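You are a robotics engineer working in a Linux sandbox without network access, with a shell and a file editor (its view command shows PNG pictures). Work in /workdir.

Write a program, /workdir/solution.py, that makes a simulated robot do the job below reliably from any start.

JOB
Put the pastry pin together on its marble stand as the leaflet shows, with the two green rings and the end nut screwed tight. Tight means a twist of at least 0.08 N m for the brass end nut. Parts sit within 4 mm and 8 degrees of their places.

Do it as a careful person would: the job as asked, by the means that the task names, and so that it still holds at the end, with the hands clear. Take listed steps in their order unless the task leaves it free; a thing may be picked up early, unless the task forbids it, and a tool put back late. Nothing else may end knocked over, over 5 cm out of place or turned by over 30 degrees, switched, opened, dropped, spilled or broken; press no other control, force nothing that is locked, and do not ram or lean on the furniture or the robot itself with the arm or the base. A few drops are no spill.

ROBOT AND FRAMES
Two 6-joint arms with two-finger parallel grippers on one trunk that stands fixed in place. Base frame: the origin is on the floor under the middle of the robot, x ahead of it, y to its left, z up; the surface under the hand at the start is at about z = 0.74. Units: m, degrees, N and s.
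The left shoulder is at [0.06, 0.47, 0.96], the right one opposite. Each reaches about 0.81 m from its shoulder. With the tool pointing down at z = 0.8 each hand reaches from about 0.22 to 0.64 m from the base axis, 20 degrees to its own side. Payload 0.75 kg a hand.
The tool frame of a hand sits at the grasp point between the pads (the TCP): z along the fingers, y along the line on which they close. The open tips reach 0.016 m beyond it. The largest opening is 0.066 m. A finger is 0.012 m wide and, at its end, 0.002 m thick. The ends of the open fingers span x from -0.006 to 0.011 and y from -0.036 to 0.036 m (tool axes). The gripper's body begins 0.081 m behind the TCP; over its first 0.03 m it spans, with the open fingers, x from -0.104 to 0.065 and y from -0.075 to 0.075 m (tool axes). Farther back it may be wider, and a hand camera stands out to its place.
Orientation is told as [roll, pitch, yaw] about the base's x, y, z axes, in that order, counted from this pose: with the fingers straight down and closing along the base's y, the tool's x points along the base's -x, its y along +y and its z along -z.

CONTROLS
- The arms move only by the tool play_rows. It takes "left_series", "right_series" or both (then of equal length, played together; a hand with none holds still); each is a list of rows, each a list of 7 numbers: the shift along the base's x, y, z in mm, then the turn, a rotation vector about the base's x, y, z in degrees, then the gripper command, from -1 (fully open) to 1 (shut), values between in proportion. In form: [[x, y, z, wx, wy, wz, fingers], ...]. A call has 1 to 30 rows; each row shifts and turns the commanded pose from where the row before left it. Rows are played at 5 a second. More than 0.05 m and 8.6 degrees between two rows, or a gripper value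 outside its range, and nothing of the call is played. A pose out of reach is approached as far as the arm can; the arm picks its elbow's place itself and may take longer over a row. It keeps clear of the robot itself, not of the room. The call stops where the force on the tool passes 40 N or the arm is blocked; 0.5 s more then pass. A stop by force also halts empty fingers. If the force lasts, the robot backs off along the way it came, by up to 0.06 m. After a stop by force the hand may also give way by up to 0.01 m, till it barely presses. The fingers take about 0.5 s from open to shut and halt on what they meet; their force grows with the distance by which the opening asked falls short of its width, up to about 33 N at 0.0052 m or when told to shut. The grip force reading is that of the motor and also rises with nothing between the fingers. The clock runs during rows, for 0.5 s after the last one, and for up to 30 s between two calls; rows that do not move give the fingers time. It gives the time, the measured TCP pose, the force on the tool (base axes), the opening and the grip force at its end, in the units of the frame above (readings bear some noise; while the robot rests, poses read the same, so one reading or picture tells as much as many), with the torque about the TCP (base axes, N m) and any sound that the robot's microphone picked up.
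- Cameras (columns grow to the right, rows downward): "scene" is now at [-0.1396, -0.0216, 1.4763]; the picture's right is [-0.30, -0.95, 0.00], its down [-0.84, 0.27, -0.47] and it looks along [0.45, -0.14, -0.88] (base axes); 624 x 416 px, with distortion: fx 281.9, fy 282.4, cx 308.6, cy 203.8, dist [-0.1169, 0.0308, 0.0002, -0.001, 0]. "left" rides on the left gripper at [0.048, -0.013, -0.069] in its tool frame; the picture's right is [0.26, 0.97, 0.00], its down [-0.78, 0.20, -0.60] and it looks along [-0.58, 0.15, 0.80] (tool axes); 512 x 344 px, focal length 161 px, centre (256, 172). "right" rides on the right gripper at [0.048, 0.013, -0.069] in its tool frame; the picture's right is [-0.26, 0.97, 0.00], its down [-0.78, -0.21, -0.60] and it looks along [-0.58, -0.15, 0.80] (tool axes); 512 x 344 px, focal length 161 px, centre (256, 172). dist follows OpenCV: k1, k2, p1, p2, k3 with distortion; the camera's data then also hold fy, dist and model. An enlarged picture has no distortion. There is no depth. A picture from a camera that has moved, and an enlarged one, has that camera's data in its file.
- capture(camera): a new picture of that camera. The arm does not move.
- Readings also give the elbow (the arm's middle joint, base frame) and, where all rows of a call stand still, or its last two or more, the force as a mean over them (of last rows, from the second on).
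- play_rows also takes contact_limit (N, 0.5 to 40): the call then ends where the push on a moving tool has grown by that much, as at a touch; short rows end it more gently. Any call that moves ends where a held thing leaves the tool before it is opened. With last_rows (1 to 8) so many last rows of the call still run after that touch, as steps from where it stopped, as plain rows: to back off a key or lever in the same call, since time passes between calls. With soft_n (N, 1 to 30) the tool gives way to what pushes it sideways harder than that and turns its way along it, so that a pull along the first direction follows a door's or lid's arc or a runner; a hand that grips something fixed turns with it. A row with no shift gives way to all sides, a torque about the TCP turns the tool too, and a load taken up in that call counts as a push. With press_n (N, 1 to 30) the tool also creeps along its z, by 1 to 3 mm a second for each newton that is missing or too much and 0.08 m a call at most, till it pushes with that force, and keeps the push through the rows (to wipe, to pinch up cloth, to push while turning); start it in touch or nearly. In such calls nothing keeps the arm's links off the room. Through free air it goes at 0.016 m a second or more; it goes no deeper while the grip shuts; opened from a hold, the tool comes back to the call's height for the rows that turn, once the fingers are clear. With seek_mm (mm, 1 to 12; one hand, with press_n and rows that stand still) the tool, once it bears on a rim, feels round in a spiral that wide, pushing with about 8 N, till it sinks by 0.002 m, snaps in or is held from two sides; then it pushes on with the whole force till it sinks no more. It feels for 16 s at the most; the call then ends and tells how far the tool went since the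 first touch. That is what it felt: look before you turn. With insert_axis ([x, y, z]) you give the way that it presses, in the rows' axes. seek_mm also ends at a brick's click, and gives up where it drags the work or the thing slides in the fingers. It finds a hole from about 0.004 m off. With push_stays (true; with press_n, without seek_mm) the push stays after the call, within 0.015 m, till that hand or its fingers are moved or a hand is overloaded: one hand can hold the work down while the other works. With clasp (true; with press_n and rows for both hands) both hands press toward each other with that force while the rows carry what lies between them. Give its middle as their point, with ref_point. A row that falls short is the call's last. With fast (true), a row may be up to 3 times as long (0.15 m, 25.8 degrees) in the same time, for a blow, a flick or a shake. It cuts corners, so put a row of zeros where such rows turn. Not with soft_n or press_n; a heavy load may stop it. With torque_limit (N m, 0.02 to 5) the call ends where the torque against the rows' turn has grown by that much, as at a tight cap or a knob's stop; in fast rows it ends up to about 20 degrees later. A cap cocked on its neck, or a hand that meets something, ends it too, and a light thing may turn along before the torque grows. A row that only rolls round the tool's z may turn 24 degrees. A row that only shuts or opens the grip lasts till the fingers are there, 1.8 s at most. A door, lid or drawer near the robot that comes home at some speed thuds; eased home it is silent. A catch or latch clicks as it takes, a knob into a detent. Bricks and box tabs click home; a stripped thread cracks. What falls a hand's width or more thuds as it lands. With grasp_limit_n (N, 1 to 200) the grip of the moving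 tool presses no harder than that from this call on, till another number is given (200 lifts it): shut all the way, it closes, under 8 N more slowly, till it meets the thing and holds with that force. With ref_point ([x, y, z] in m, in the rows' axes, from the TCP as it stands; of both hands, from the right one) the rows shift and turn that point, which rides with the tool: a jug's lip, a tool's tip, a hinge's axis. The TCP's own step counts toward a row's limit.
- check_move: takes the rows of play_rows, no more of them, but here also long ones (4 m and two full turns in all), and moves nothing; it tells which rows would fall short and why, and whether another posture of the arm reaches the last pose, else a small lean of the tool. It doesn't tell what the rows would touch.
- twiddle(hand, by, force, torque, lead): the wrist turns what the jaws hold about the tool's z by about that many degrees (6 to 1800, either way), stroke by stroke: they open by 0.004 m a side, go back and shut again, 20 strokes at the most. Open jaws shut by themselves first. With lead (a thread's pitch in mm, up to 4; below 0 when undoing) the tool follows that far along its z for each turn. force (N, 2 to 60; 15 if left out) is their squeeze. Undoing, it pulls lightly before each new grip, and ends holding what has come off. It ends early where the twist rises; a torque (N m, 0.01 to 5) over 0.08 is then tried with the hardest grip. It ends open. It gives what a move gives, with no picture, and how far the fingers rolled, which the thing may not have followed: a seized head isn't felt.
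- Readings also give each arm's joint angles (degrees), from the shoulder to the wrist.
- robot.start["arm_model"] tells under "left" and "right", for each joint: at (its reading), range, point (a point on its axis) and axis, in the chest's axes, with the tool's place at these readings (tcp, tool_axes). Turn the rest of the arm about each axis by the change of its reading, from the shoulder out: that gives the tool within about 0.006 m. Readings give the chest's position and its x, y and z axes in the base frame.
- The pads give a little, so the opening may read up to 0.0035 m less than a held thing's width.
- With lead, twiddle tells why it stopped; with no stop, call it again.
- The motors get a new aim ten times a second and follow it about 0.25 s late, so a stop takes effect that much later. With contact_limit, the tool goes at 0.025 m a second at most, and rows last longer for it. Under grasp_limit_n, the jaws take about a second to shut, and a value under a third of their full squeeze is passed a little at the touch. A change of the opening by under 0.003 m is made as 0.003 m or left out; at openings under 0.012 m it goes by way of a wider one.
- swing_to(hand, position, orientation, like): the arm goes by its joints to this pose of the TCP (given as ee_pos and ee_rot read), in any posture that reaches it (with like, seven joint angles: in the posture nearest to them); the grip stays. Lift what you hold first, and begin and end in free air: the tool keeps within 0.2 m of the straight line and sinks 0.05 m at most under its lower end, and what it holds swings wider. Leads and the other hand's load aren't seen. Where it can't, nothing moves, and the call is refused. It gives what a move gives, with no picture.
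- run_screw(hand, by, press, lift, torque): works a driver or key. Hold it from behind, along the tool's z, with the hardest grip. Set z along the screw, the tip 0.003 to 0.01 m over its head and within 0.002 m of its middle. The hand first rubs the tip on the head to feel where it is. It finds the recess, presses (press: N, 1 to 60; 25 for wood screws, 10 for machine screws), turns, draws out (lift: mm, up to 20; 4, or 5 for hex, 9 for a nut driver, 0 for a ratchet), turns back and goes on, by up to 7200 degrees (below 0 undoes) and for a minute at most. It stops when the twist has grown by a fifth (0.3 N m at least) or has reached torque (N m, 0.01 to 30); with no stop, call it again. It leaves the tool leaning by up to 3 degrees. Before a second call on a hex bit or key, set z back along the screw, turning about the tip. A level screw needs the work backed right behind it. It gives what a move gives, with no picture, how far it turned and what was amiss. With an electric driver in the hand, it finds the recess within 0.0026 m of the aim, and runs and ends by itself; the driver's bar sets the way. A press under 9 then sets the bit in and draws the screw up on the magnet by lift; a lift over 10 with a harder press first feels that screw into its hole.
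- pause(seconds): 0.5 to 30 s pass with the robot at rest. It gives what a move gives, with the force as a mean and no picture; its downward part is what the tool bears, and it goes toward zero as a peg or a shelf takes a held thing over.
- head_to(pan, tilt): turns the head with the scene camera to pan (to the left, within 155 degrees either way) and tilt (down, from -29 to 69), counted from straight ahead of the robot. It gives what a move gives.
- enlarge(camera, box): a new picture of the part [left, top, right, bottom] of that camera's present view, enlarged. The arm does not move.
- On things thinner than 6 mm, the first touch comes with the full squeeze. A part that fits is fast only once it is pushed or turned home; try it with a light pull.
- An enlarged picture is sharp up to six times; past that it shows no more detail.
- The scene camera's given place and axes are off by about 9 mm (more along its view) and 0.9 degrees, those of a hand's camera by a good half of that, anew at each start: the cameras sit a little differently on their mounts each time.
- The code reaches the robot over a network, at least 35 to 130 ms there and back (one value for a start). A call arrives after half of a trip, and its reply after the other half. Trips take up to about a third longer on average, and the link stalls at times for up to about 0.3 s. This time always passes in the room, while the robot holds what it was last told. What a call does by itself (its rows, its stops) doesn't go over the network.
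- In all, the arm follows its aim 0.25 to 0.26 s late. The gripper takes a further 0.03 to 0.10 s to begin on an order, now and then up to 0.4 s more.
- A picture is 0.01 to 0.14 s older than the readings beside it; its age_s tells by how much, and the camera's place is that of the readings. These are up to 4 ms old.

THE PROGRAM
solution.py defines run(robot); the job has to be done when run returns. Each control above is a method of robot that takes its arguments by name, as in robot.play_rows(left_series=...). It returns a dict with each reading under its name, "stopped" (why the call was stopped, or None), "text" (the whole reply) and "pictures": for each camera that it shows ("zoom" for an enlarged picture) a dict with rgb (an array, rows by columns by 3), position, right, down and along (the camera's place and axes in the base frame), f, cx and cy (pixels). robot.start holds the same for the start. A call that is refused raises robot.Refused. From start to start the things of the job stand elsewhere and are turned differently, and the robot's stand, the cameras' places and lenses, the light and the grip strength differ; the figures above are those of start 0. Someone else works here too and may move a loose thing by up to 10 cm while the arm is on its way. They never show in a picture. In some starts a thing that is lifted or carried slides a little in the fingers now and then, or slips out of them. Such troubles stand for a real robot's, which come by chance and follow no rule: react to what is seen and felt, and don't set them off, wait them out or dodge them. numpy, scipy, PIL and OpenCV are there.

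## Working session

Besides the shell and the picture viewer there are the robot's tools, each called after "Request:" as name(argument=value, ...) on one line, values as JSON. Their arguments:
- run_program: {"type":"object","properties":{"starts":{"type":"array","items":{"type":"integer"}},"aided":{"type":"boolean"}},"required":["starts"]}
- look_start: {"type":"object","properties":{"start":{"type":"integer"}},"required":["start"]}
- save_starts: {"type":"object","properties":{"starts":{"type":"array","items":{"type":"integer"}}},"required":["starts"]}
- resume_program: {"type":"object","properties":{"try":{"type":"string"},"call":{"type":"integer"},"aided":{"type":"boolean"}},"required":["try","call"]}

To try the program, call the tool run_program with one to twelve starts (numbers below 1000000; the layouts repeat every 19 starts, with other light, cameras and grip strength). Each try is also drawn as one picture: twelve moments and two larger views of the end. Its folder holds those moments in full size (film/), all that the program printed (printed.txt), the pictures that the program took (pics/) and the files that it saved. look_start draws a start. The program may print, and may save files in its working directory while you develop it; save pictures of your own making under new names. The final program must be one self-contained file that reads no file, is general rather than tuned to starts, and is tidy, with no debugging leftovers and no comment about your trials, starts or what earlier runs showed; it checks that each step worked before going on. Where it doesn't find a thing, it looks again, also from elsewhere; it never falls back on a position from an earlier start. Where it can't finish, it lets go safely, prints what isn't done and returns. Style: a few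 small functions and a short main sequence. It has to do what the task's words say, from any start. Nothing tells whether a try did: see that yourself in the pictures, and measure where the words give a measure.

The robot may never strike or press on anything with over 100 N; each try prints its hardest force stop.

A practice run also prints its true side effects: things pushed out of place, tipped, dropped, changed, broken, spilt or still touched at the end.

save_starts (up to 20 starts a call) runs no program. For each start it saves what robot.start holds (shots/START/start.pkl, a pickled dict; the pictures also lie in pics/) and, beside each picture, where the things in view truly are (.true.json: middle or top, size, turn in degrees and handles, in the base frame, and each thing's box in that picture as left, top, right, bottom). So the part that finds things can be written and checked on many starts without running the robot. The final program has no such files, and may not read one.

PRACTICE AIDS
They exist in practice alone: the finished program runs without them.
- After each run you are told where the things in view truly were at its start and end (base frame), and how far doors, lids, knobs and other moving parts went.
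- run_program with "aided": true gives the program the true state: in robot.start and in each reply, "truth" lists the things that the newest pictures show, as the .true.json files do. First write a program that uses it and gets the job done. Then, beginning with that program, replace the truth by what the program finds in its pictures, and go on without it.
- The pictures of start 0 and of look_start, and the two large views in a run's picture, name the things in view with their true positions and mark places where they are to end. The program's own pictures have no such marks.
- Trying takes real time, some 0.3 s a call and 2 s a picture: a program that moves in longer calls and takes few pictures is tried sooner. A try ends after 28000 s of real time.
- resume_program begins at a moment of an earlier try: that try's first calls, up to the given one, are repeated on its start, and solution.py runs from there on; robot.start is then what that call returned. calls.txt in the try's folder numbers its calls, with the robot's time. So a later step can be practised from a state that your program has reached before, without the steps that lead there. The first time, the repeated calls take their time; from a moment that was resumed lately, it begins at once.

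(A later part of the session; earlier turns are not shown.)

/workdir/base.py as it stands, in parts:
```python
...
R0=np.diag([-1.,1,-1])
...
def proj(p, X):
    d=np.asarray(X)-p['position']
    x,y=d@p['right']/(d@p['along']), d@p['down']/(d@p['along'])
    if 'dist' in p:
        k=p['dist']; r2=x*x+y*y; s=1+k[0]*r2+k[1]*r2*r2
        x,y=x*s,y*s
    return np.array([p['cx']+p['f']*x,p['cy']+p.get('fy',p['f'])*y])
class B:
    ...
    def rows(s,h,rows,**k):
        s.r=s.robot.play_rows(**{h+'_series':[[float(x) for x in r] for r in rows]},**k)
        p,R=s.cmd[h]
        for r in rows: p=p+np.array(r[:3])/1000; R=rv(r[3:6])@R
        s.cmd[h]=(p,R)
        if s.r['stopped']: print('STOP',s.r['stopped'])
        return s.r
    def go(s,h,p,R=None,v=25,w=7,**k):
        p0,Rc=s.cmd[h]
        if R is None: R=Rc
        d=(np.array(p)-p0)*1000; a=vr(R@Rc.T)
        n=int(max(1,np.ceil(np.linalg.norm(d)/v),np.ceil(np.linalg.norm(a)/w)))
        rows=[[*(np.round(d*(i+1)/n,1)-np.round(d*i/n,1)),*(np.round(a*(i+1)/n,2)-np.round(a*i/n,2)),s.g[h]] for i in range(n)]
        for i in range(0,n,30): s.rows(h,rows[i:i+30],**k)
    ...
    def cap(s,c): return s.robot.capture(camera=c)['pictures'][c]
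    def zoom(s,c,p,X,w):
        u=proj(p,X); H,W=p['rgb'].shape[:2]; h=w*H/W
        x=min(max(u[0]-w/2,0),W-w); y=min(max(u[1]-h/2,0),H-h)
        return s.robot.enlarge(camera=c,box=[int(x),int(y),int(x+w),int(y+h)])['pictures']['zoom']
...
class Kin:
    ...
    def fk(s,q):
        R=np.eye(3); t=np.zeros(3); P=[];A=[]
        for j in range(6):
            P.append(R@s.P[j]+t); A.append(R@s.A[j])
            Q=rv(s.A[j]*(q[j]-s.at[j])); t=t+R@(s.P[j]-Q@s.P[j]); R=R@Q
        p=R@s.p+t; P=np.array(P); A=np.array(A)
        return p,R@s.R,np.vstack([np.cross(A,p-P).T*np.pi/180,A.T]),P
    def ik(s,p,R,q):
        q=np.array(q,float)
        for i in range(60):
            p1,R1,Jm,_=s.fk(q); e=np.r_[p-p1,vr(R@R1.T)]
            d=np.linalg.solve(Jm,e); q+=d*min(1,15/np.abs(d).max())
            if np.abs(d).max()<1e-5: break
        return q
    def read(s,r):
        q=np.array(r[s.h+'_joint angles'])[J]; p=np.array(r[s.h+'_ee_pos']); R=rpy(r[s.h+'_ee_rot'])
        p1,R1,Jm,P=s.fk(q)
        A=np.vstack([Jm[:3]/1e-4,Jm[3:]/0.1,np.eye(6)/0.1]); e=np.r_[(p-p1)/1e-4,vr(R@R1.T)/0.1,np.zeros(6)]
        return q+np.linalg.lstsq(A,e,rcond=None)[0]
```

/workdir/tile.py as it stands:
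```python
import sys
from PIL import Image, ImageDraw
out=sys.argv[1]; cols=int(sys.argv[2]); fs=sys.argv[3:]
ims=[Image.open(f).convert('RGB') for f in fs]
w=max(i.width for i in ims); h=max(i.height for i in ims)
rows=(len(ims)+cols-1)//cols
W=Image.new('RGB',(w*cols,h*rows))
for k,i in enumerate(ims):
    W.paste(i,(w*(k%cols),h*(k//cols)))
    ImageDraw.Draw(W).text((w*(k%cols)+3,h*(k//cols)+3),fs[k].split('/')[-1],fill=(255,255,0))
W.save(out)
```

Request:
run_program(starts=[10], aided=true)

```text
start 10: the program ran to its end; ended at 39 s after 36 calls; force stops 0; side effects: none; picture: runs/007_start10/film.png
truly, at the start (base frame, m): marble pin stand middle [0.478, 0.08, 0.762], turned -90.0 degrees; pin barrel middle [0.379, 0.14, 0.781], turned -177.0 degrees; green gauge ring middle [0.519, -0.072, 0.744], turned 97.0 degrees; green gauge ring middle [0.36, -0.176, 0.744], turned 152.0 degrees; handled axle middle [0.314, 0.087, 0.766], turned 89.0 degrees; loose pin handle middle [0.396, 0.306, 0.775], turned -25.0 degrees; brass end nut middle [0.502, 0.253, 0.749], turned -170.0 degrees; notched rest middle [0.352, 0.089, 0.754], turned -87.0 degrees; orange gauge ring middle [0.475, 0.315, 0.744], turned -90.0 degrees; tamarind ball middle [0.39, 0.417, 0.755], turned -97.0 degrees; orange gauge ring middle [0.475, -0.145, 0.744], turned -90.0 degrees; coconut tart middle [0.475, 0.417, 0.751], turned -90.0 degrees; coconut tart middle [0.39, 0.493, 0.751], turned -97.0 degrees; pink coconut square middle [0.56, 0.417, 0.754], turned -83.0 degrees; coconut drop middle [0.475, 0.493, 0.754], turned -90.0 degrees; pastry pin leaflet middle [0.673, 0.09, 0.873], turned -88.0 degrees
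truly, at the end (base frame, m): marble pin stand middle [0.478, 0.08, 0.762], turned -90.0 degrees; pin barrel middle [0.379, 0.14, 0.781], turned -177.0 degrees; green gauge ring middle [0.519, -0.072, 0.744], turned 97.0 degrees; green gauge ring middle [0.36, -0.176, 0.744], turned 152.0 degrees; handled axle middle [0.314, 0.087, 0.766], turned 89.0 degrees; loose pin handle middle [0.418, 0.295, 0.756], turned 93.0 degrees; brass end nut middle [0.502, 0.253, 0.749], turned -170.0 degrees; notched rest middle [0.352, 0.089, 0.754], turned -87.0 degrees; orange gauge ring middle [0.475, 0.315, 0.744], turned -90.0 degrees; tamarind ball middle [0.39, 0.417, 0.755], turned -97.0 degrees; coconut tart middle [0.39, 0.493, 0.751], turned -97.0 degrees; coconut drop middle [0.475, 0.493, 0.754], turned -90.0 degrees; pink coconut square middle [0.56, 0.417, 0.754], turned -83.0 degrees; pastry pin leaflet middle [0.673, 0.09, 0.873], turned -88.0 degrees; orange gauge ring middle [0.475, -0.145, 0.744], turned -90.0 degrees; short divider middle [0.302, 0.675, 0.759], turned -90.0 degrees
right [-1.4 -5.8 -4.7 -1.8  0.1 -0.5] [44.2, 57.7, 0.0, 43.0, 27.4, 57.7, 124.4]
right [ -4.3  -2.2 -15.1  -2.3   0.9  -0.5] [39.3, 46.9, 0.0, 65.9, 33.3, 50.4, 112.3]
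right [-5.3 -2.6  1.3 -1.2 -0.3 -0.5] [32.2, 50.7, 0.0, 67.7, 38.5, 48.5, 99.8]
right [-0.3 -6.1 -2.8 -0.7  1.8 -0. ] [45.1, 38.2, 0.0, 93.2, 66.5, 33.6, -97.0]
right [-5.8 -2.6 -2.5 -0.3  1.6  0.9] [32.5, 44.0, 0.0, 81.2, 58.2, 45.8, -97.0]
left [-0.7  4.1  4.   1.5 -0.5 -0.2] [8.4, 13.2, 0.0, 122.1, 46.2, 49.2, 65.6]
left [-6.5  4.5  1.3  1.2  0.3  0.4] [13.1, 34.0, 0.0, 95.8, 31.4, 49.1, 82.9]
left [-0.4  1.2 -1.   1.4  0.5  0.3] [29.1, 4.6, 0.0, 131.5, 35.3, 37.6, 92.4]
```

```bash
cd /workdir; P=runs/007_start10/pics; ls $P | grep zoom.png | tr '\n' ' '; Z=($(ls $P/*zoom.png)); python3 tile.py v/a.png 3 ${Z[@]:6:8} $(ls $P/0[1-9]*left.png | tail -1)
```

```text
006_zoom.png 007_zoom.png 008_zoom.png 009_zoom.png 010_zoom.png 011_zoom.png 015_zoom.png 018_zoom.png 021_zoom.png 026_zoom.png 030_zoom.png 035_zoom.png 038_zoom.png 041_zoom.png 
```

View /workdir/v/a.png

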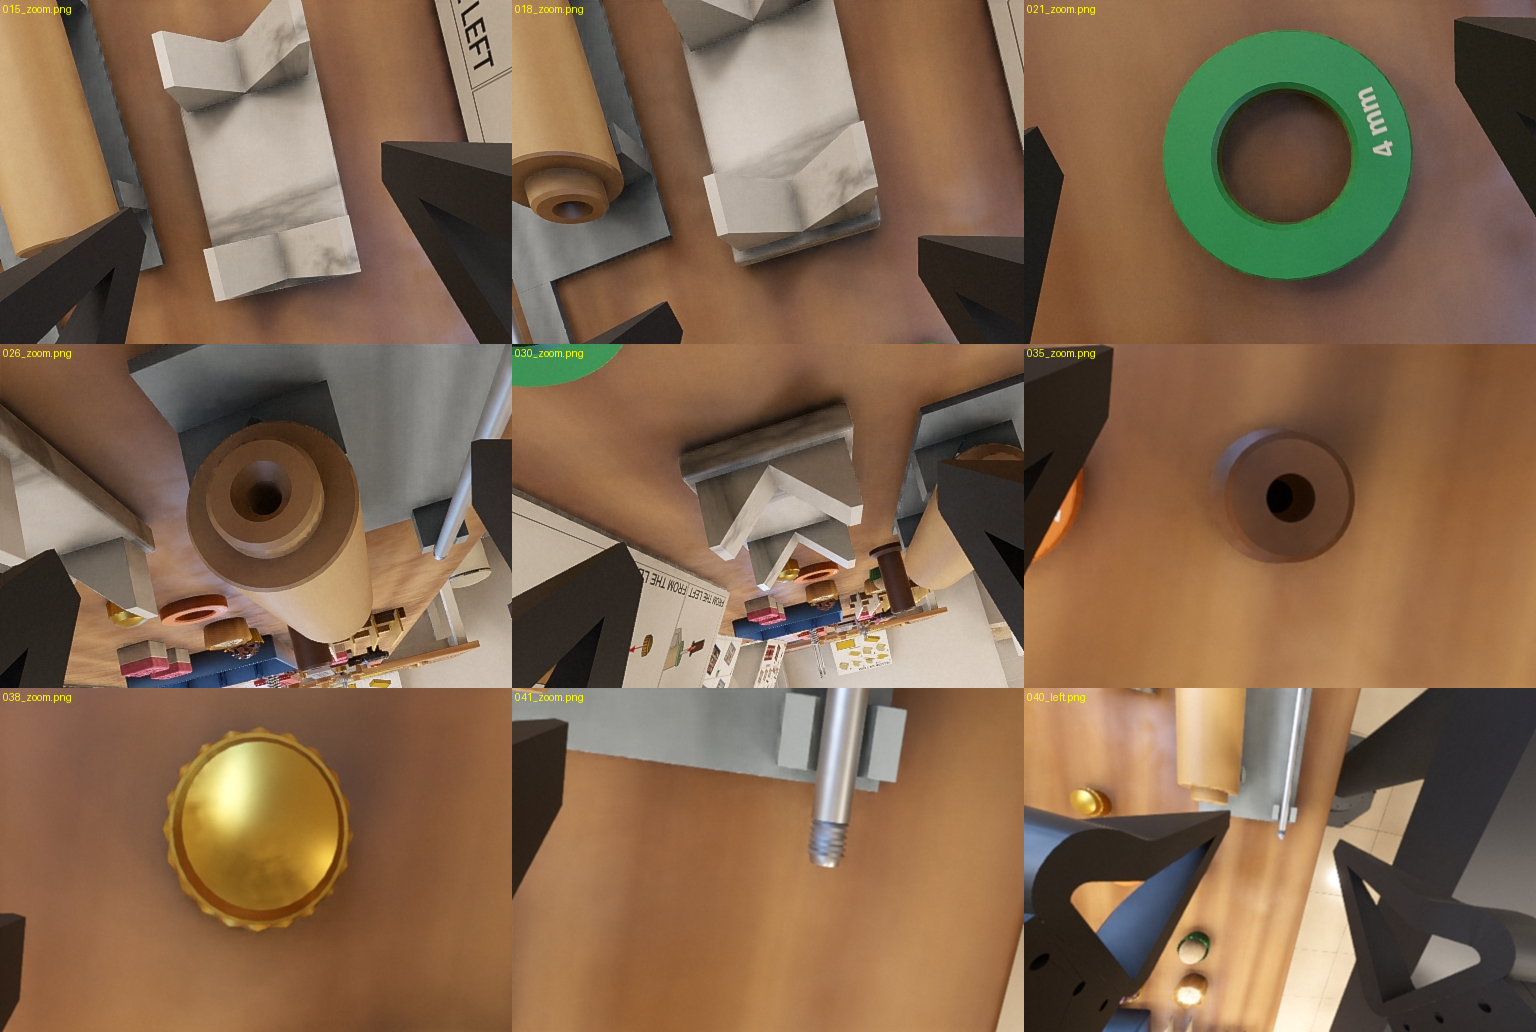

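```bash
cd /workdir; cat > vis.py <<'EOF'
import numpy as np, cv2, pickle
from scipy.spatial.transform import Rotation as Rot
np.set_printoptions(precision=2,suppress=True,linewidth=200)
# all lengths in mm
def unit(v): v=np.asarray(v,float); return v/np.linalg.norm(v,axis=-1,keepdims=True)
def rv(v): return Rot.from_rotvec(np.asarray(v,float),degrees=True).as_matrix()
def vr(R): return Rot.from_matrix(R).as_rotvec(degrees=True)
def pose(p=(0,0,0),R=np.eye(3)):
    T=np.eye(4); T[:3,:3]=R; T[:3,3]=p; return T
def twist(x): return pose(x[:3],rv(x[3:6]))
def untwist(T): return np.r_[T[:3,3],vr(T[:3,:3])]
inv=np.linalg.inv
def apply(T,P): return P@T[:3,:3].T+T[:3,3]
def frame(z,x):
    z=unit(z); x=unit(np.asarray(x,float)-z*(z@x)); return np.column_stack([x,np.cross(z,x),z])
class View:
    def __init__(s,p):
        s.rgb=p['rgb']; s.f=p['f']; s.c=np.array([p['cx'],p['cy']])-.5
        s.T=pose(np.array(p['position'])*1000,Rot.from_matrix(np.column_stack([p['right'],p['down'],p['along']])).as_matrix())
        s.img=cv2.GaussianBlur(np.sqrt(s.rgb.astype(np.float32)+4)*16,(0,0),0.8)
    def pix(s,P): return P[...,:2]/np.maximum(P[...,2:],1)*s.f+s.c
    def ray(s,u): return np.r_[(np.asarray(u,float)-s.c)/s.f,1]
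class Lathe:
    def __init__(s,outer,inner=None):
        s.outer=np.array(outer,float); s.inner=None if inner is None else np.array(inner,float)
    def inside(s,P):
        r=np.hypot(P[...,0],P[...,1]); z=P[...,2]
        m=(z>s.outer[0,0]+.1)&(z<s.outer[-1,0]-.1)&(r<np.interp(z,*s.outer.T)-.1)
        return m if s.inner is None else m&(r>np.interp(z,*s.inner.T)+.1)
    def edges(s,eye):
        P=[];D=[]
        a=np.linspace(0,2*np.pi,48,endpoint=False); c=np.c_[np.cos(a),np.sin(a),0*a]; t=np.c_[-np.sin(a),np.cos(a),0*a]
        for z,r in list(s.outer)+([] if s.inner is None else list(s.inner)):
            P.append(c*r+[0,0,z]); D.append(t)
        d=np.hypot(*eye[:2])
        for (z0,r0),(z1,r1) in zip(s.outer,s.outer[1:]):
            if abs(r0-r1)<1e-6 and z1-z0>3:
                for sg in(1,-1):
                    a=np.arctan2(eye[1],eye[0])+sg*np.arccos(min(1,r0/d))
                    z=np.linspace(z0,z1,26)[1:-1]
                    P.append(np.c_[0*z+r0*np.cos(a),0*z+r0*np.sin(a),z]); D.append(0*P[-1]+[0,0,1])
        return np.vstack(P),np.vstack(D)
def segments(S,n=12):
    t=(np.arange(n)[:,None]+.5)/n
    return np.vstack([np.array(a)+t*(np.array(b)-a) for a,b in S]),np.vstack([0*t+unit(np.array(b)-a) for a,b in S])
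class Stand:
    # axis along z, up along y
    def __init__(s,L=65,W=36,H=9,z0=38,z1=60,w=31,top=43,flat=28,apex=15):
        s.a=(L,W,H,z0,z1,w,top,flat,apex); S=[]
        for y in(0,H):
            q=[(W,y,L),(W,y,-L),(-W,y,-L),(-W,y,L)]; S+=list(zip(q,q[1:]+q[:1]))
        prof=[(-w,H),(-w,top),(-flat,top),(0,apex),(flat,top),(w,top),(w,H)]
        for sg in(1,-1):
            for z in(z0,z1):
                q=[(x,y,sg*z) for x,y in prof]; S+=list(zip(q,q[1:]))
            S+=[((x,y,sg*z0),(x,y,sg*z1)) for x,y in prof[1:-1]]
        s.E=segments(S)
    def edges(s,eye): return s.E
    def inside(s,P):
        L,W,H,z0,z1,w,top,flat,apex=s.a
        x,y,z=abs(P[...,0])+.1,P[...,1]+.1,abs(P[...,2])
        return (y<H)&(x<W)&(z+.1<L)|(z>z0+.1)&(z<z1-.1)&(x<w)&(y<np.interp(x-.2,[0,flat],[apex,top]))
STEPS=np.geomspace(.5,250,50)
def visible(P,scene):
    Q=P[:,None]-unit(P)[:,None]*np.minimum(STEPS,np.linalg.norm(P,axis=1)[:,None]-5)[...,None]
    ok=P[:,2]>5
    for b,T in scene: ok&=~b.inside(apply(inv(T),Q)).any(1)
    return ok
def outline(v,scene):
    P=[];D=[]
    for b,T in scene:
        p,d=b.edges(inv(T)[:3,3]); P.append(apply(T,p)); D.append(d@T[:3,:3].T)
    P=np.vstack(P);D=np.vstack(D); u=v.pix(P); t=unit(v.pix(P+D*.1)-u+1e-9)
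    return P,u,np.c_[-t[:,1],t[:,0]]
def profile(v,u,n,span):
    s=np.arange(-span-1,span+1.5,.5); t=np.c_[n[:,1],-n[:,0]]; a=0
    for k in(-1.5,0,1.5):
        m=((u+k*t)[:,None]+s[:,None]*n[:,None]).astype(np.float32)
        a=a+cv2.remap(v.img,m[...,0],m[...,1],cv2.INTER_LINEAR,borderMode=cv2.BORDER_REPLICATE)/3
    return s[2:-2],np.linalg.norm(a[:,4:]-a[:,:-4],axis=2)/2
def match(v,u,n,span):
    s,g=profile(v,u,n,span)
    peak=(g[:,1:-1]>=g[:,2:])&(g[:,1:-1]>g[:,:-2])
    sc=peak*np.sqrt(g[:,1:-1])*np.exp(-2*(s[1:-1]/span)**2)
    i=sc.argmax(1)+1; k=np.arange(len(u)); a,b,c=g[k,i-1],g[k,i],g[k,i+1]
    return s[i]+.25*np.clip((a-c)/(a-2*b+c-1e-6),-1,1),(sc.max(1)>0)*b**2/(b**2+9)
def fit(views,model,x,sig,spans=(12,8,5,3,2,2),x0=None):
    x=np.array(x,float); x0=x.copy() if x0 is None else x0; sig=np.array(sig,float)
    for span in spans:
        A=[np.diag(1/sig)];B=[(x0-x)/sig]; info=[]
        M=model(x); Md=[model(x+d) for d in np.eye(len(x))*.01]
        for k,v in enumerate(views):
            P,u,n=outline(v,M[k]); H,W=v.rgb.shape[:2]
            ok=(u>3).all(1)&(u<[W-4,H-4]).all(1); ok[ok]=visible(P[ok],M[k])
            u,n=u[ok],n[ok]; d,w=match(v,u,n,span)
            Jm=np.array([((outline(v,m[k])[1][ok]-u)*n).sum(1)/.01 for m in Md]).T
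            info.append((Jm,d,w))
        Jm,d,w=[np.concatenate(z) for z in zip(*info)]; dx=0*x
        for it in range(5):
            ww=w/(1+((d-Jm@dx)/(span/(2 if it==0 else 4)))**2)
            Hs=(Jm.T*ww)@Jm/4+A[0]**2
            dx=np.linalg.solve(Hs,(Jm.T*ww)@d/4+B[0]/sig)
        x=x+dx
    return x,np.sqrt(np.diag(inv(Hs))),float(np.mean(w*(abs(d)<1)))
def draw(v,scene,k=2):
    im=cv2.resize(v.rgb,None,fx=k,fy=k,interpolation=cv2.INTER_CUBIC); P,u,n=outline(v,scene)
    for p in u[visible(P,scene)]:
        if abs(p).max()<5000: cv2.circle(im,tuple(int(a) for a in ((p+.5)*k-.5)*16),int(k*8),(255,0,255),-1,cv2.LINE_AA,4)
    return im
def save(name,ims,cols=2):
    h=max(i.shape[0] for i in ims); w=max(i.shape[1] for i in ims); rows=-(-len(ims)//cols)
    W=np.zeros((h*rows,w*cols,3),np.uint8)
    for k,i in enumerate(ims): W[h*(k//cols):,w*(k%cols):][:i.shape[0],:i.shape[1]]=i
    cv2.imwrite(name,W[...,::-1])
def pnp(v,X,U):
    K=np.array([[v.f,0,v.c[0]],[0,v.f,v.c[1]],[0,0,1]])
    ok,r,t=cv2.solvePnP(np.array(X,float),np.array(U,float),K,None,flags=cv2.SOLVEPNP_SQPNP)
    return pose(t.ravel(),cv2.Rodrigues(r)[0])
EOF
cat > m1.py <<'EOF'
from vis import *
L=pickle.load(open('runs/007_start10/views.pkl','rb'))
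V=[View(x[1]) for x in L]
print([(i,x[0]) for i,x in enumerate(L)])
Tst=pose([478,80,740],frame([0,1,0],[-1,0,0]))
print(Tst)
ids=[1,8,10,16]
save('v/a.png',[draw(V[i],[(Stand(),inv(V[i].T)@Tst)],1.5) for i in ids])
EOF
python3 m1.py
```

```text
[(0, 'scene'), (1, 'sz'), (2, 'sz'), (3, 'sz'), (4, 'sz'), (5, 'sz'), (6, 'sz'), (7, 'right'), (8, 'rightz'), (9, 'right'), (10, 'rightz'), (11, 'right'), (12, 'rightz'), (13, 'right'), (14, 'rightz'), (15, 'right'), (16, 'rightz'), (17, 'left'), (18, 'leftz'), (19, 'left'), (20, 'leftz'), (21, 'left'), (22, 'leftz')]
[[ -1.   0.   0. 478.]
 [  0.  -0.   1.  80.]
 [  0.   1.   0. 740.]
 [  0.   0.   0.   1.]]
```

View /workdir/v/a.png

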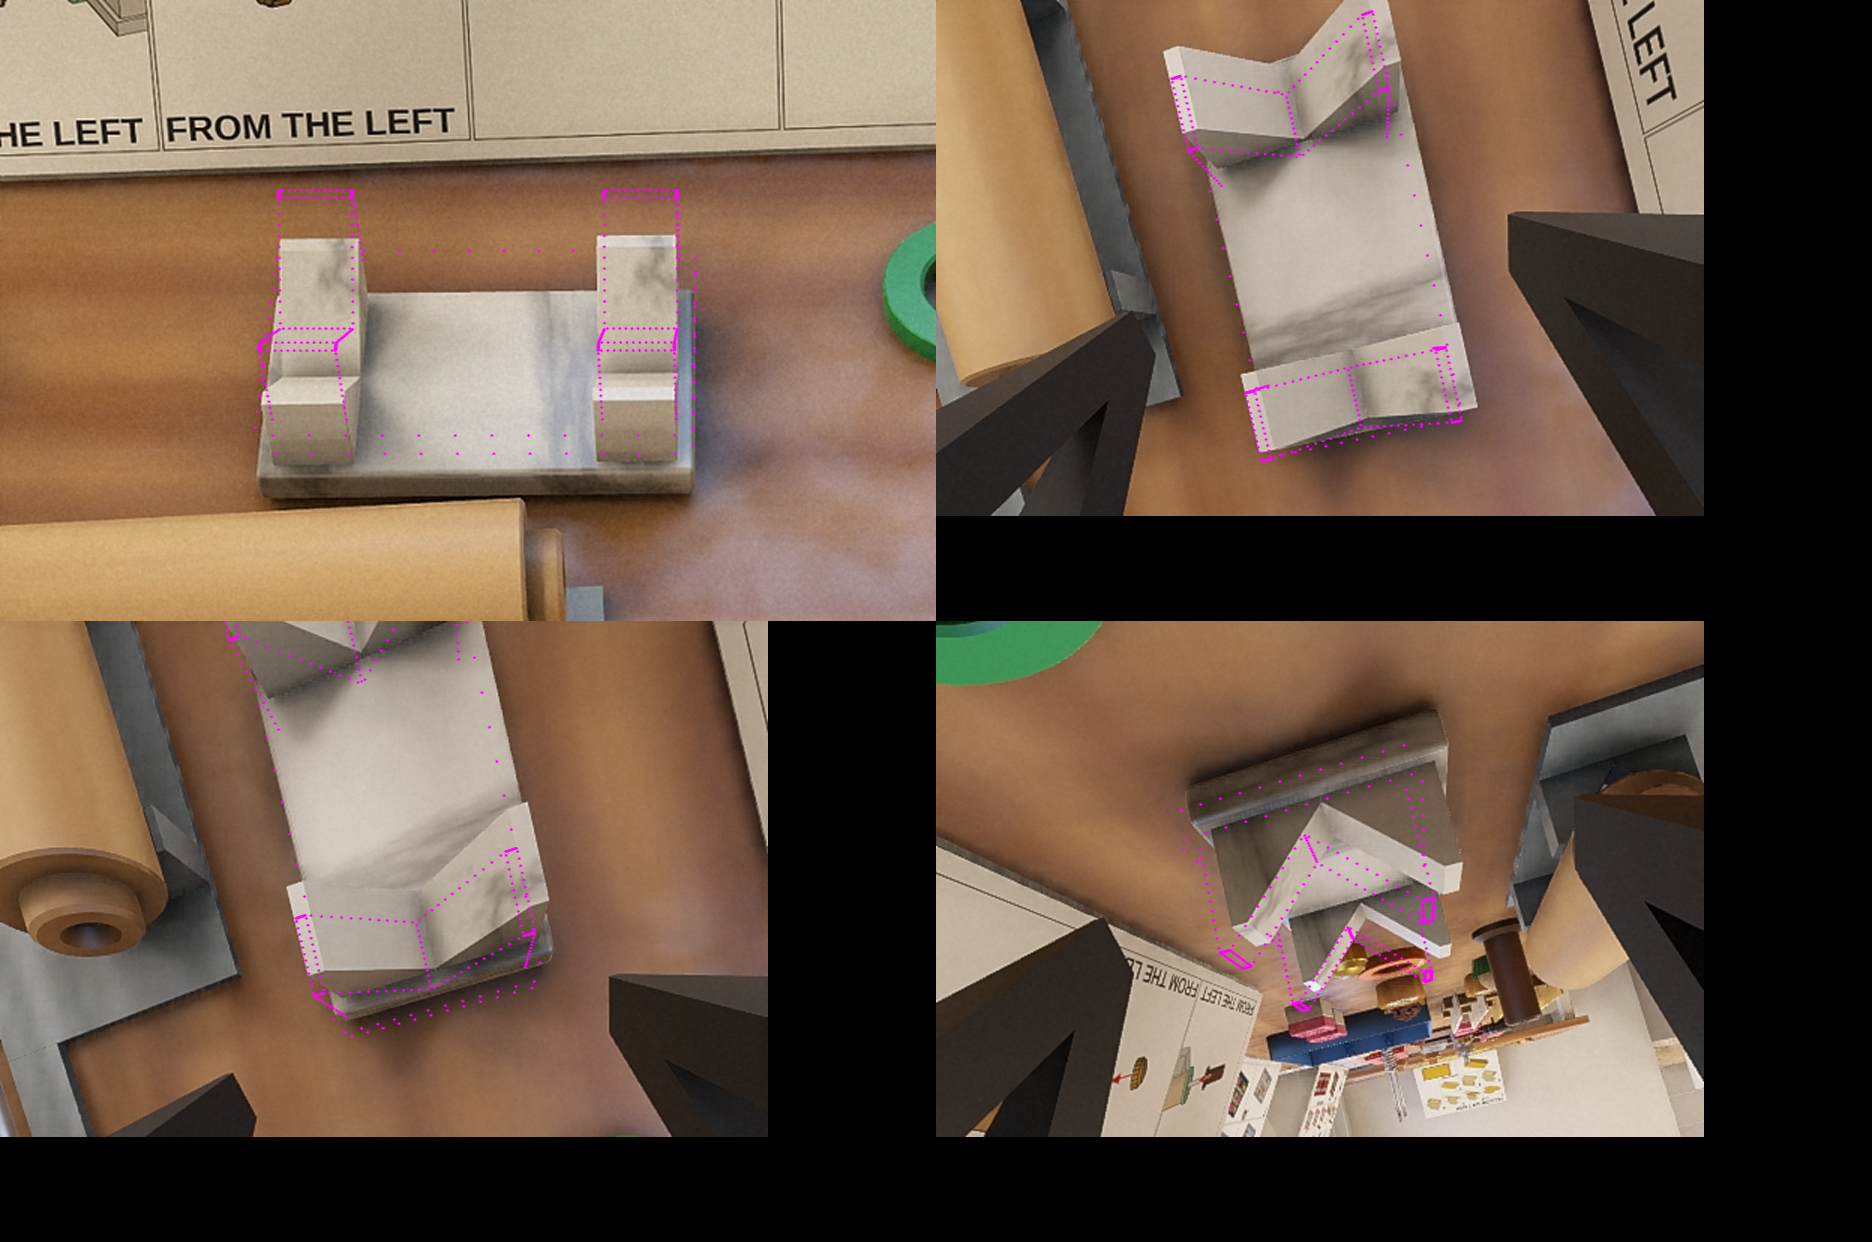

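```bash
cd /workdir; cat >> vis.py <<'EOF'
def responses(v,grow):
    gx,gy=[cv2.Sobel(v.img,cv2.CV_32F,*d,scale=1/8) for d in((1,0),(0,1))]
    out=[]
    for a in np.arange(12)*np.pi/12:
        c,s=np.float32(np.cos(a)),np.float32(np.sin(a))
        g=np.maximum(np.linalg.norm(gx*c+gy*s,axis=2)-1.5*np.linalg.norm(gy*c-gx*s,axis=2),0)
        out.append(cv2.GaussianBlur(cv2.dilate(g/(g+4),np.ones((grow,grow))),(0,0),grow/3))
    return out
def seek(v,scenes,R,grow=5):
    maps=[np.pad(m,2*R) for m in responses(v,grow)]; best=(-1,); H,W=v.rgb.shape[:2]
    for k,scene in enumerate(scenes):
        P,u,n=outline(v,scene); ok=(u>-R).all(1)&(u<[W+R-1,H+R-1]).all(1); ok[ok]=visible(P[ok],scene)
        S=np.zeros((2*R+1,2*R+1),np.float32)
        for (x,y),b in zip(np.round(u[ok]).astype(int)+R,np.round(np.arctan2(n[ok,1],n[ok,0])*12/np.pi).astype(int)%12):
            S+=maps[b][y:y+2*R+1,x:x+2*R+1]
        S/=max(ok.sum(),1)
        if S.max()>best[0]: best=(S.max(),k,np.array(np.unravel_index(S.argmax(),S.shape))[::-1]-R)
    return best
def aim(v,scene,du):
    c=np.mean([T[:3,3] for b,T in scene],0); a=unit(c); b=unit(v.ray(v.pix(c)+du))
    return pose(R=rv(np.degrees(np.cross(a,b))))
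EOF
cat > m1.py <<'EOF'
from vis import *
L=pickle.load(open('runs/007_start10/views.pkl','rb'))
V=[View(x[1]) for x in L]
Tst=pose([478,80,740],frame([0,1,0],[-1,0,0]))
ids=[1,8,10,16]; VV=[V[i] for i in ids]
sh=[65,36,10,36,60,32,43,29,13]
Ts=[]
for v in VV:
    T=inv(v.T)@Tst
    c=[[(Stand(*sh),pose(T[:3,3]*s,T[:3,:3]))] for s in (.9,.95,1,1.05,1.1)]
    q,k,du=seek(v,c,60,7); print(q,k,du)
    T=aim(v,c[k],du)@c[k][0][1]
    x,sd,q=fit([v],lambda x:[[(Stand(*sh),T@twist(x))]],np.zeros(6),[10]*3+[3]*3,(12,12,8,8,5)); print(x,q)
    Ts.append(T@twist(x))
def model(x): return [[(Stand(*x[:9]),T@twist(x[9+6*k:]))] for k,T in enumerate(Ts)]
x,sd,q=fit(VV,model,np.r_[sh,np.zeros(24)],[.02,1]+[3]*7+([10]*3+[3]*3)*4,(8,8,5,5,3,3,2,2)); print(x[:9],sd[:9],q)
for v,m in zip(VV,model(x)): print('cam err', untwist(inv(v.T)@Tst@inv(m[0][1])))
save('v/a.png',[draw(v,m,1.5) for v,m in zip(VV,model(x))])
EOF
time python3 m1.py
```

```text
0.7798762 2 [ 0 32]
[-4.69 -2.5   0.28 -0.01  0.5  -1.87] 0.610650360584259
0.7328775 1 [  3 -14]
[ 0.42 -2.73 -0.76  1.56  0.56 -0.26] 0.6149603128433228
0.5015227 1 [  0 -22]
[ 0.16 -5.17  2.29  1.23  0.98 -0.52] 0.7447241544723511
0.7217439 2 [ 12 -17]
[-1.49 -0.42  2.11 -1.18 -1.12 -1.71] 0.4407992660999298
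[65.   35.91  9.82 36.05 60.14 32.05 40.29 27.27 12.96] [0.02 0.17 0.35 0.11 0.16 0.11 0.34 0.12 0.34] 0.8767397403717041
cam err [-0.88 -2.17 -4.32  0.6   0.08  0.62]
cam err [ 2.54  3.3  10.3  -0.2  -1.19  0.2 ]
cam err [ 2.39  3.26  9.96 -0.17 -1.25  0.36]
cam err [-5.69  0.96  8.01 -1.16 -0.25  1.1 ]
real	0m3.040s
user	0m2.890s
sys	0m0.182s
```

View /workdir/v/a.png

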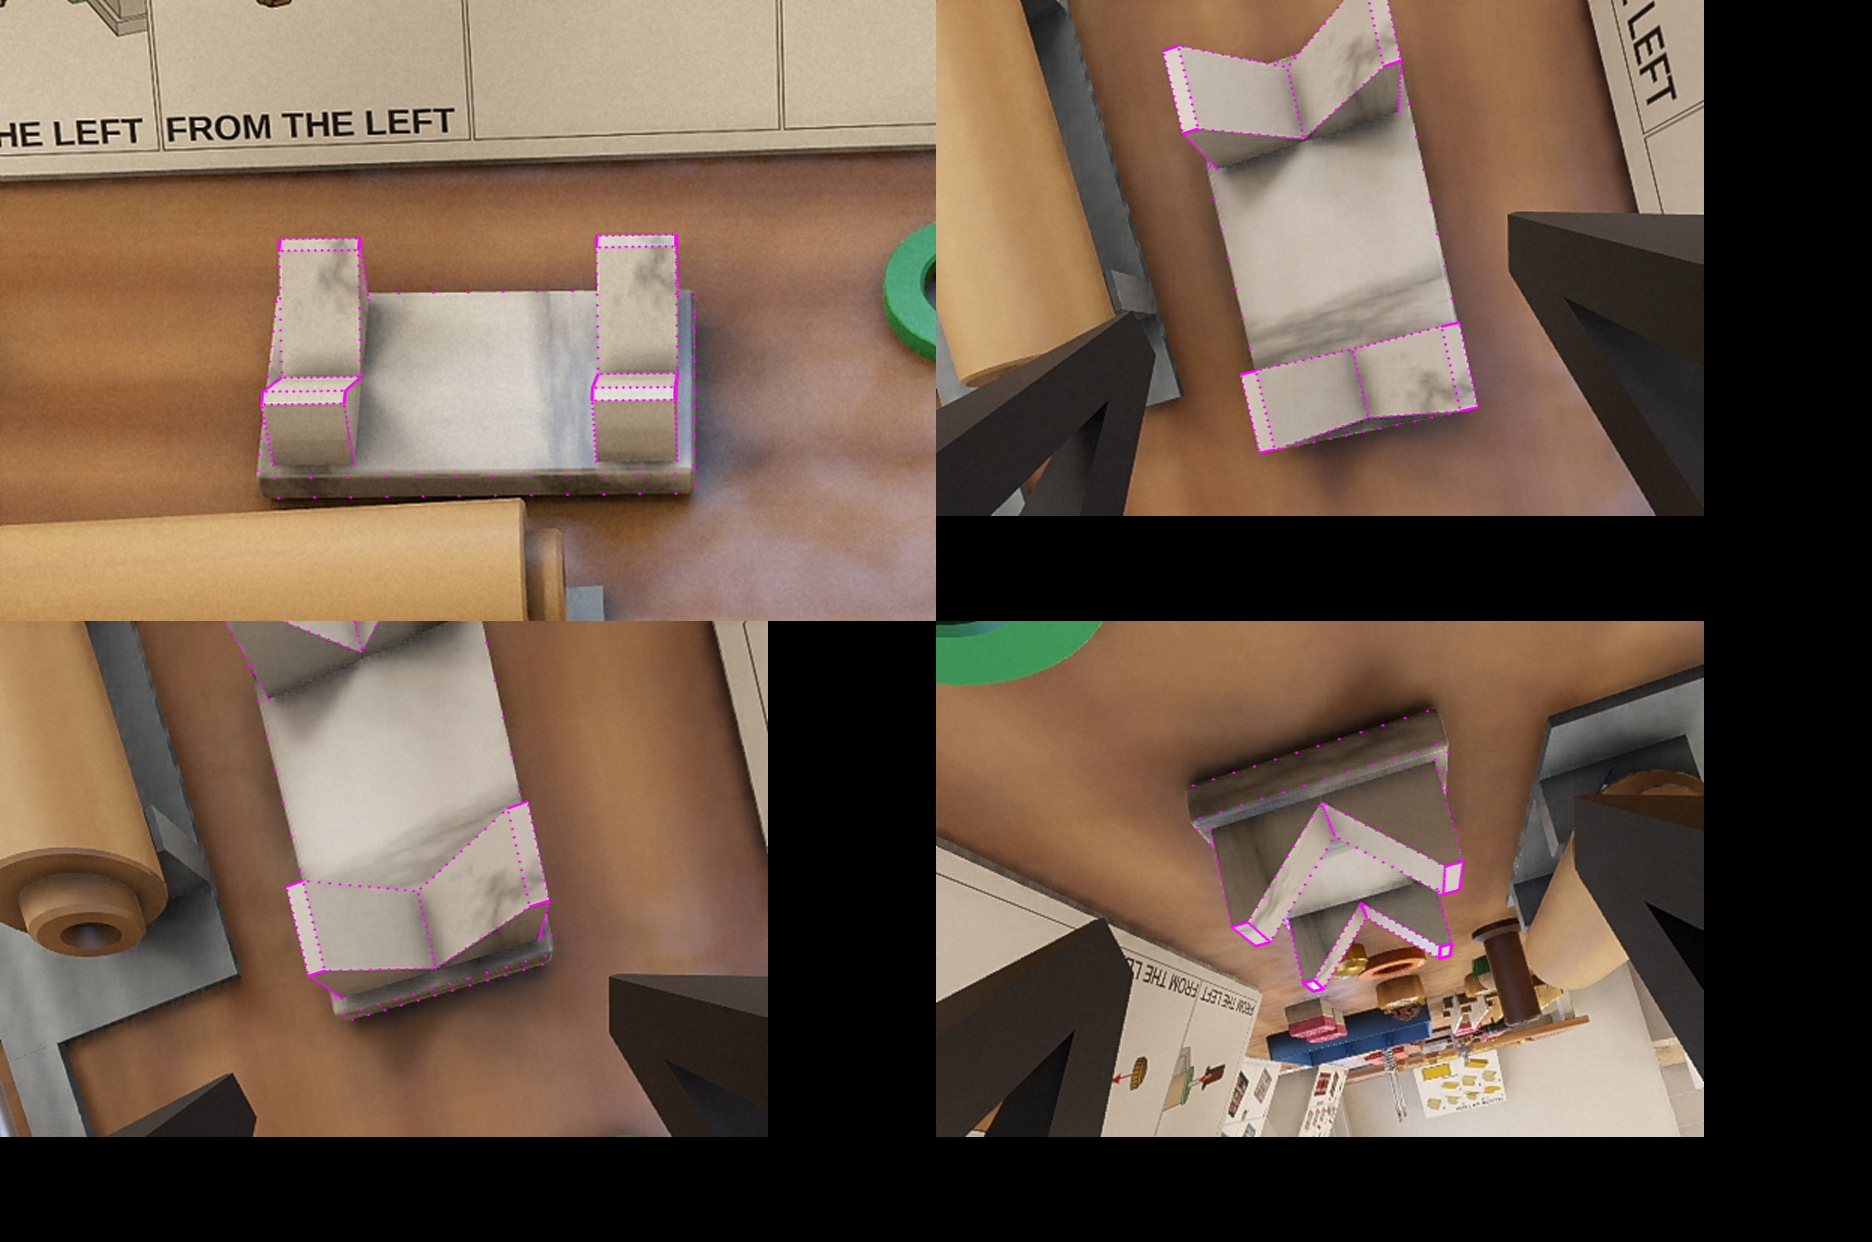

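```bash
cd /workdir; cat > m2.py <<'EOF'
from vis import *
import sys
L=pickle.load(open('runs/007_start10/views.pkl','rb'))
V=[View(x[1]) for x in L]
ims=[]
def measure(name,make,sh,sig,Tw,ids,c=(0,0,0)):
    VV=[V[i] for i in ids]; Ts=[]; n=len(sh)
    for v in VV:
        T=inv(v.T)@Tw
        C=[[(make(sh),pose(T[:3,3]+apply(T,np.array(c,float))*(s-1),T[:3,:3]))] for s in np.arange(.84,1.17,.04)] if v.T[2,3]<1200 else [[(make(sh),T)]]
        q,k,du=seek(v,C,80,5)
        T=aim(v,[(0,C[k][0][1]@pose(c))],du)@C[k][0][1]
        x,sd,q=fit([v],lambda x:[[(make(sh),T@twist(x))]],np.zeros(6),[10]*3+[2]*3,(8,8,5))
        Ts.append(T@twist(x))
    def model(x): return [[(make(x[:n]),T@twist(x[n+6*k:]))] for k,T in enumerate(Ts)]
    x,sd,q=fit(VV,model,np.r_[sh,np.zeros(6*len(ids))],sig+([10]*3+[2]*3)*len(ids),(8,8,5,5,3,3,2,2)); print(name,x[:n],sd[:n],q)
    ims.extend(draw(v,m,1) for v,m in zip(VV,model(x)))
def barrel(a):
    e,zb,rs,ch,cr,rm,rb,zf=a
    return Lathe([(-e,rs-cr),(-e+ch,rs),(-zb-.01,rs),(-zb,24),(zb,24),(zb+.01,rs),(e-ch,rs),(e,rs-cr)],[(-e,rm),(-e+zf,rb),(e-zf,rb),(e,rm)])
def ax(yaw): return frame([np.cos(np.radians(yaw)),np.sin(np.radians(yaw)),0],[0,0,1])
measure('barrel',barrel,[90,80,15,2,2,7.5,5,5],[.02]+[2]*7,pose([379,140,781],ax(93)),[2,10,14],(0,0,-80))
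ring=lambda a:Lathe([(-a[0],28),(a[0],28)],[(-a[0],a[1]),(-a[0]+a[3],a[2]),(a[0]-a[3],a[2]),(a[0],a[1])])
measure('ring',ring,[4.5,16.5,15.5,1.5],[.3,1,1,1],pose([519,-72,744.5]),[12])
hd=lambda a:Lathe([(0,19),(a[0],19),(a[0]+.01,a[1]),(70-a[2],a[1]),(70,a[3])],[(0,a[4]),(70,a[4])])
measure('handle',hd,[5,13,3,11,4.8],[1]*5,pose([396,306,740]),[5,18],(0,0,60))
nut=lambda a:Lathe([(0,13),(a[0],13),(a[0]+.01,a[1]),(a[2],a[3])])
measure('nut',nut,[11,12.5,16,10.5],[1]*4,pose([502,253,740]),[5,20],(0,0,10))
save('v/a.png',ims+[V[3].rgb],3)
EOF
time python3 m2.py
```

```text
barrel [90.   79.92 15.07  1.53  1.56  7.97  4.24  6.08] [0.02 0.13 0.07 0.15 0.09 0.08 0.1  0.27] 0.8339673280715942
ring [ 4.35 16.73 15.71  2.91] [0.29 0.09 0.1  0.6 ] 0.7670979499816895
handle [ 4.77 12.44  2.32 10.98  4.54] [0.46 0.1  0.34 0.11 0.06] 0.8081150650978088
nut [10.69 12.43 15.8  10.92] [0.53 0.06 0.55 0.06] 0.8282250761985779
real	0m2.676s
user	0m2.301s
sys	0m0.304s
```

View /workdir/v/a.png

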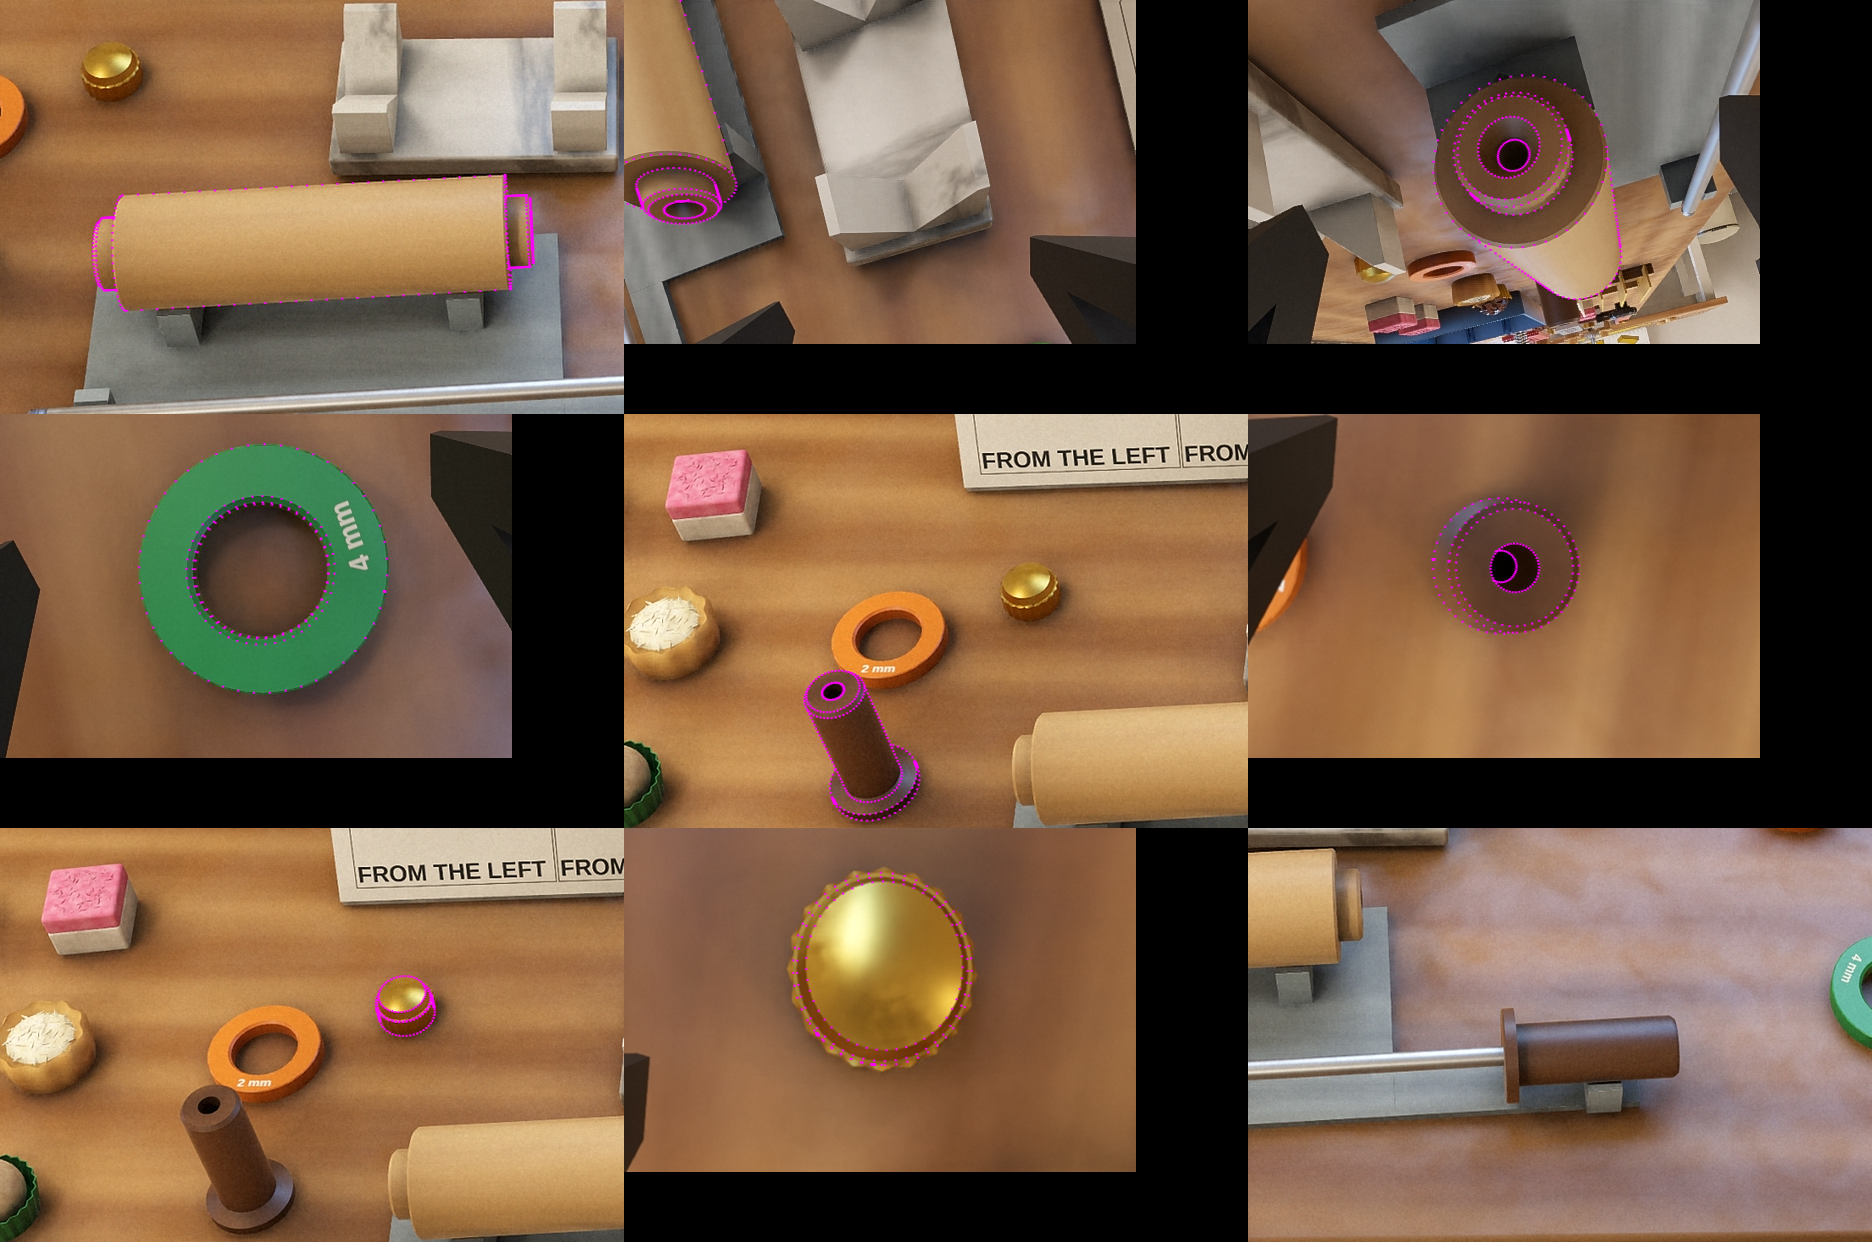

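```bash
cd /workdir; cat > exp.py <<'EOF'
def tilt(head,th):
    hd=np.array([np.cos(np.radians(head)),np.sin(np.radians(head)),0]); t=np.radians(th)
    return frame(hd*np.sin(t)+[0,0,-np.cos(t)],hd*np.cos(t)+[0,0,np.sin(t)])
def run(robot):
    b=B(robot); log=[]
    C={k:np.array(v[0]['centre']) for k,v in b.T.items()}
    robot.head_to(pan=0,tilt=50)
    b.go('left',[0.3,0.45,1.0],R0); b.go('right',[0.3,-0.42,1.0],R0)
    def keep(tag,p): log.append((tag,p,{k:v for k,v in b.r.items() if k not in('pictures','truth')},dict(b.cmd)))
    p=b.cap('scene'); keep('scene',p)
    st=C['marble pin stand']
    keep('sz',b.zoom('scene',p,st+[-.04,0,0],130))
    rng=np.random.default_rng(1)
    for h,sg in(('right',1),('left',-1)):
        K=Kin(robot.start,h)
        p=b.cap(h)
        def view(pos,R):
            q0=K.read(b.r); qc=K.ik(*b.cmd[h],q0); q1=K.ik(np.array(pos),R,qc)
            if np.linalg.norm(K.fk(q1)[0]-pos)>1e-3 or q1[2]<15 or abs(q1[5])>170 or abs(q1[3])>170 or q1[1]>68: print('skip',q1); return
            b.go(h,pos,R)
            cp,cR=b.pose(h); M=np.array([.048,sg*.013,-.069]); 
            pp=dict(p,position=cp+cR@M,right=cR@[-sg*.26,.97,0],down=cR@[-.78,-sg*.21,-.6],along=cR@[-.58,-sg*.15,.8])
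            keep(h,b.zoom(h,pp,st+[-.02,0,0],260))
        b.go(h,[st[0]-.08,st[1]-sg*.1,.95],tilt(sg*90,35))
        for g in(-1,-.3,.4,1):
            b.g[h]=g; b.rows(h,[[0]*6+[g]]*4); keep(h+'f',b.cap(h))
            keep(h+'fz',robot.enlarge(camera=h,box=[156,90,376,238])['pictures']['zoom'])
        b.g[h]=-1
        base=st+[-.05,-sg*.06,.14]
        for k in range(2):
            for d in([.02,0,0],[-.02,0,0]):
                b.go(h,base+d,rv([0,0,d[0]*300])@tilt(sg*90,35)); view(base,tilt(sg*90,35))
        for head in(90,130,90,50,10,-30,-70,-90,-110):
            for k in range(2):
                th=rng.uniform(10,40) if head>0 else rng.uniform(-60,-30) if head<-50 else rng.uniform(-25,0)
                R=rv(rng.uniform(-12,12,3))@tilt(sg*head,th)
                pos=st+[-.06,-sg*(.06 if head>0 else .16),.14]+rng.uniform(-.03,.03,3)*[1,1,.5]
                view(pos,R)
        b.go(h,[0.35,-sg*.3,1.0],tilt(0,0)); b.go(h,[0.3,-sg*.45,1.0],R0)
    pickle.dump((log,robot.start['arm_model'],robot.start['truth']),open('views.pkl','wb'))
EOF
cat base.py exp.py > solution.py
```

```text
(no output)
```

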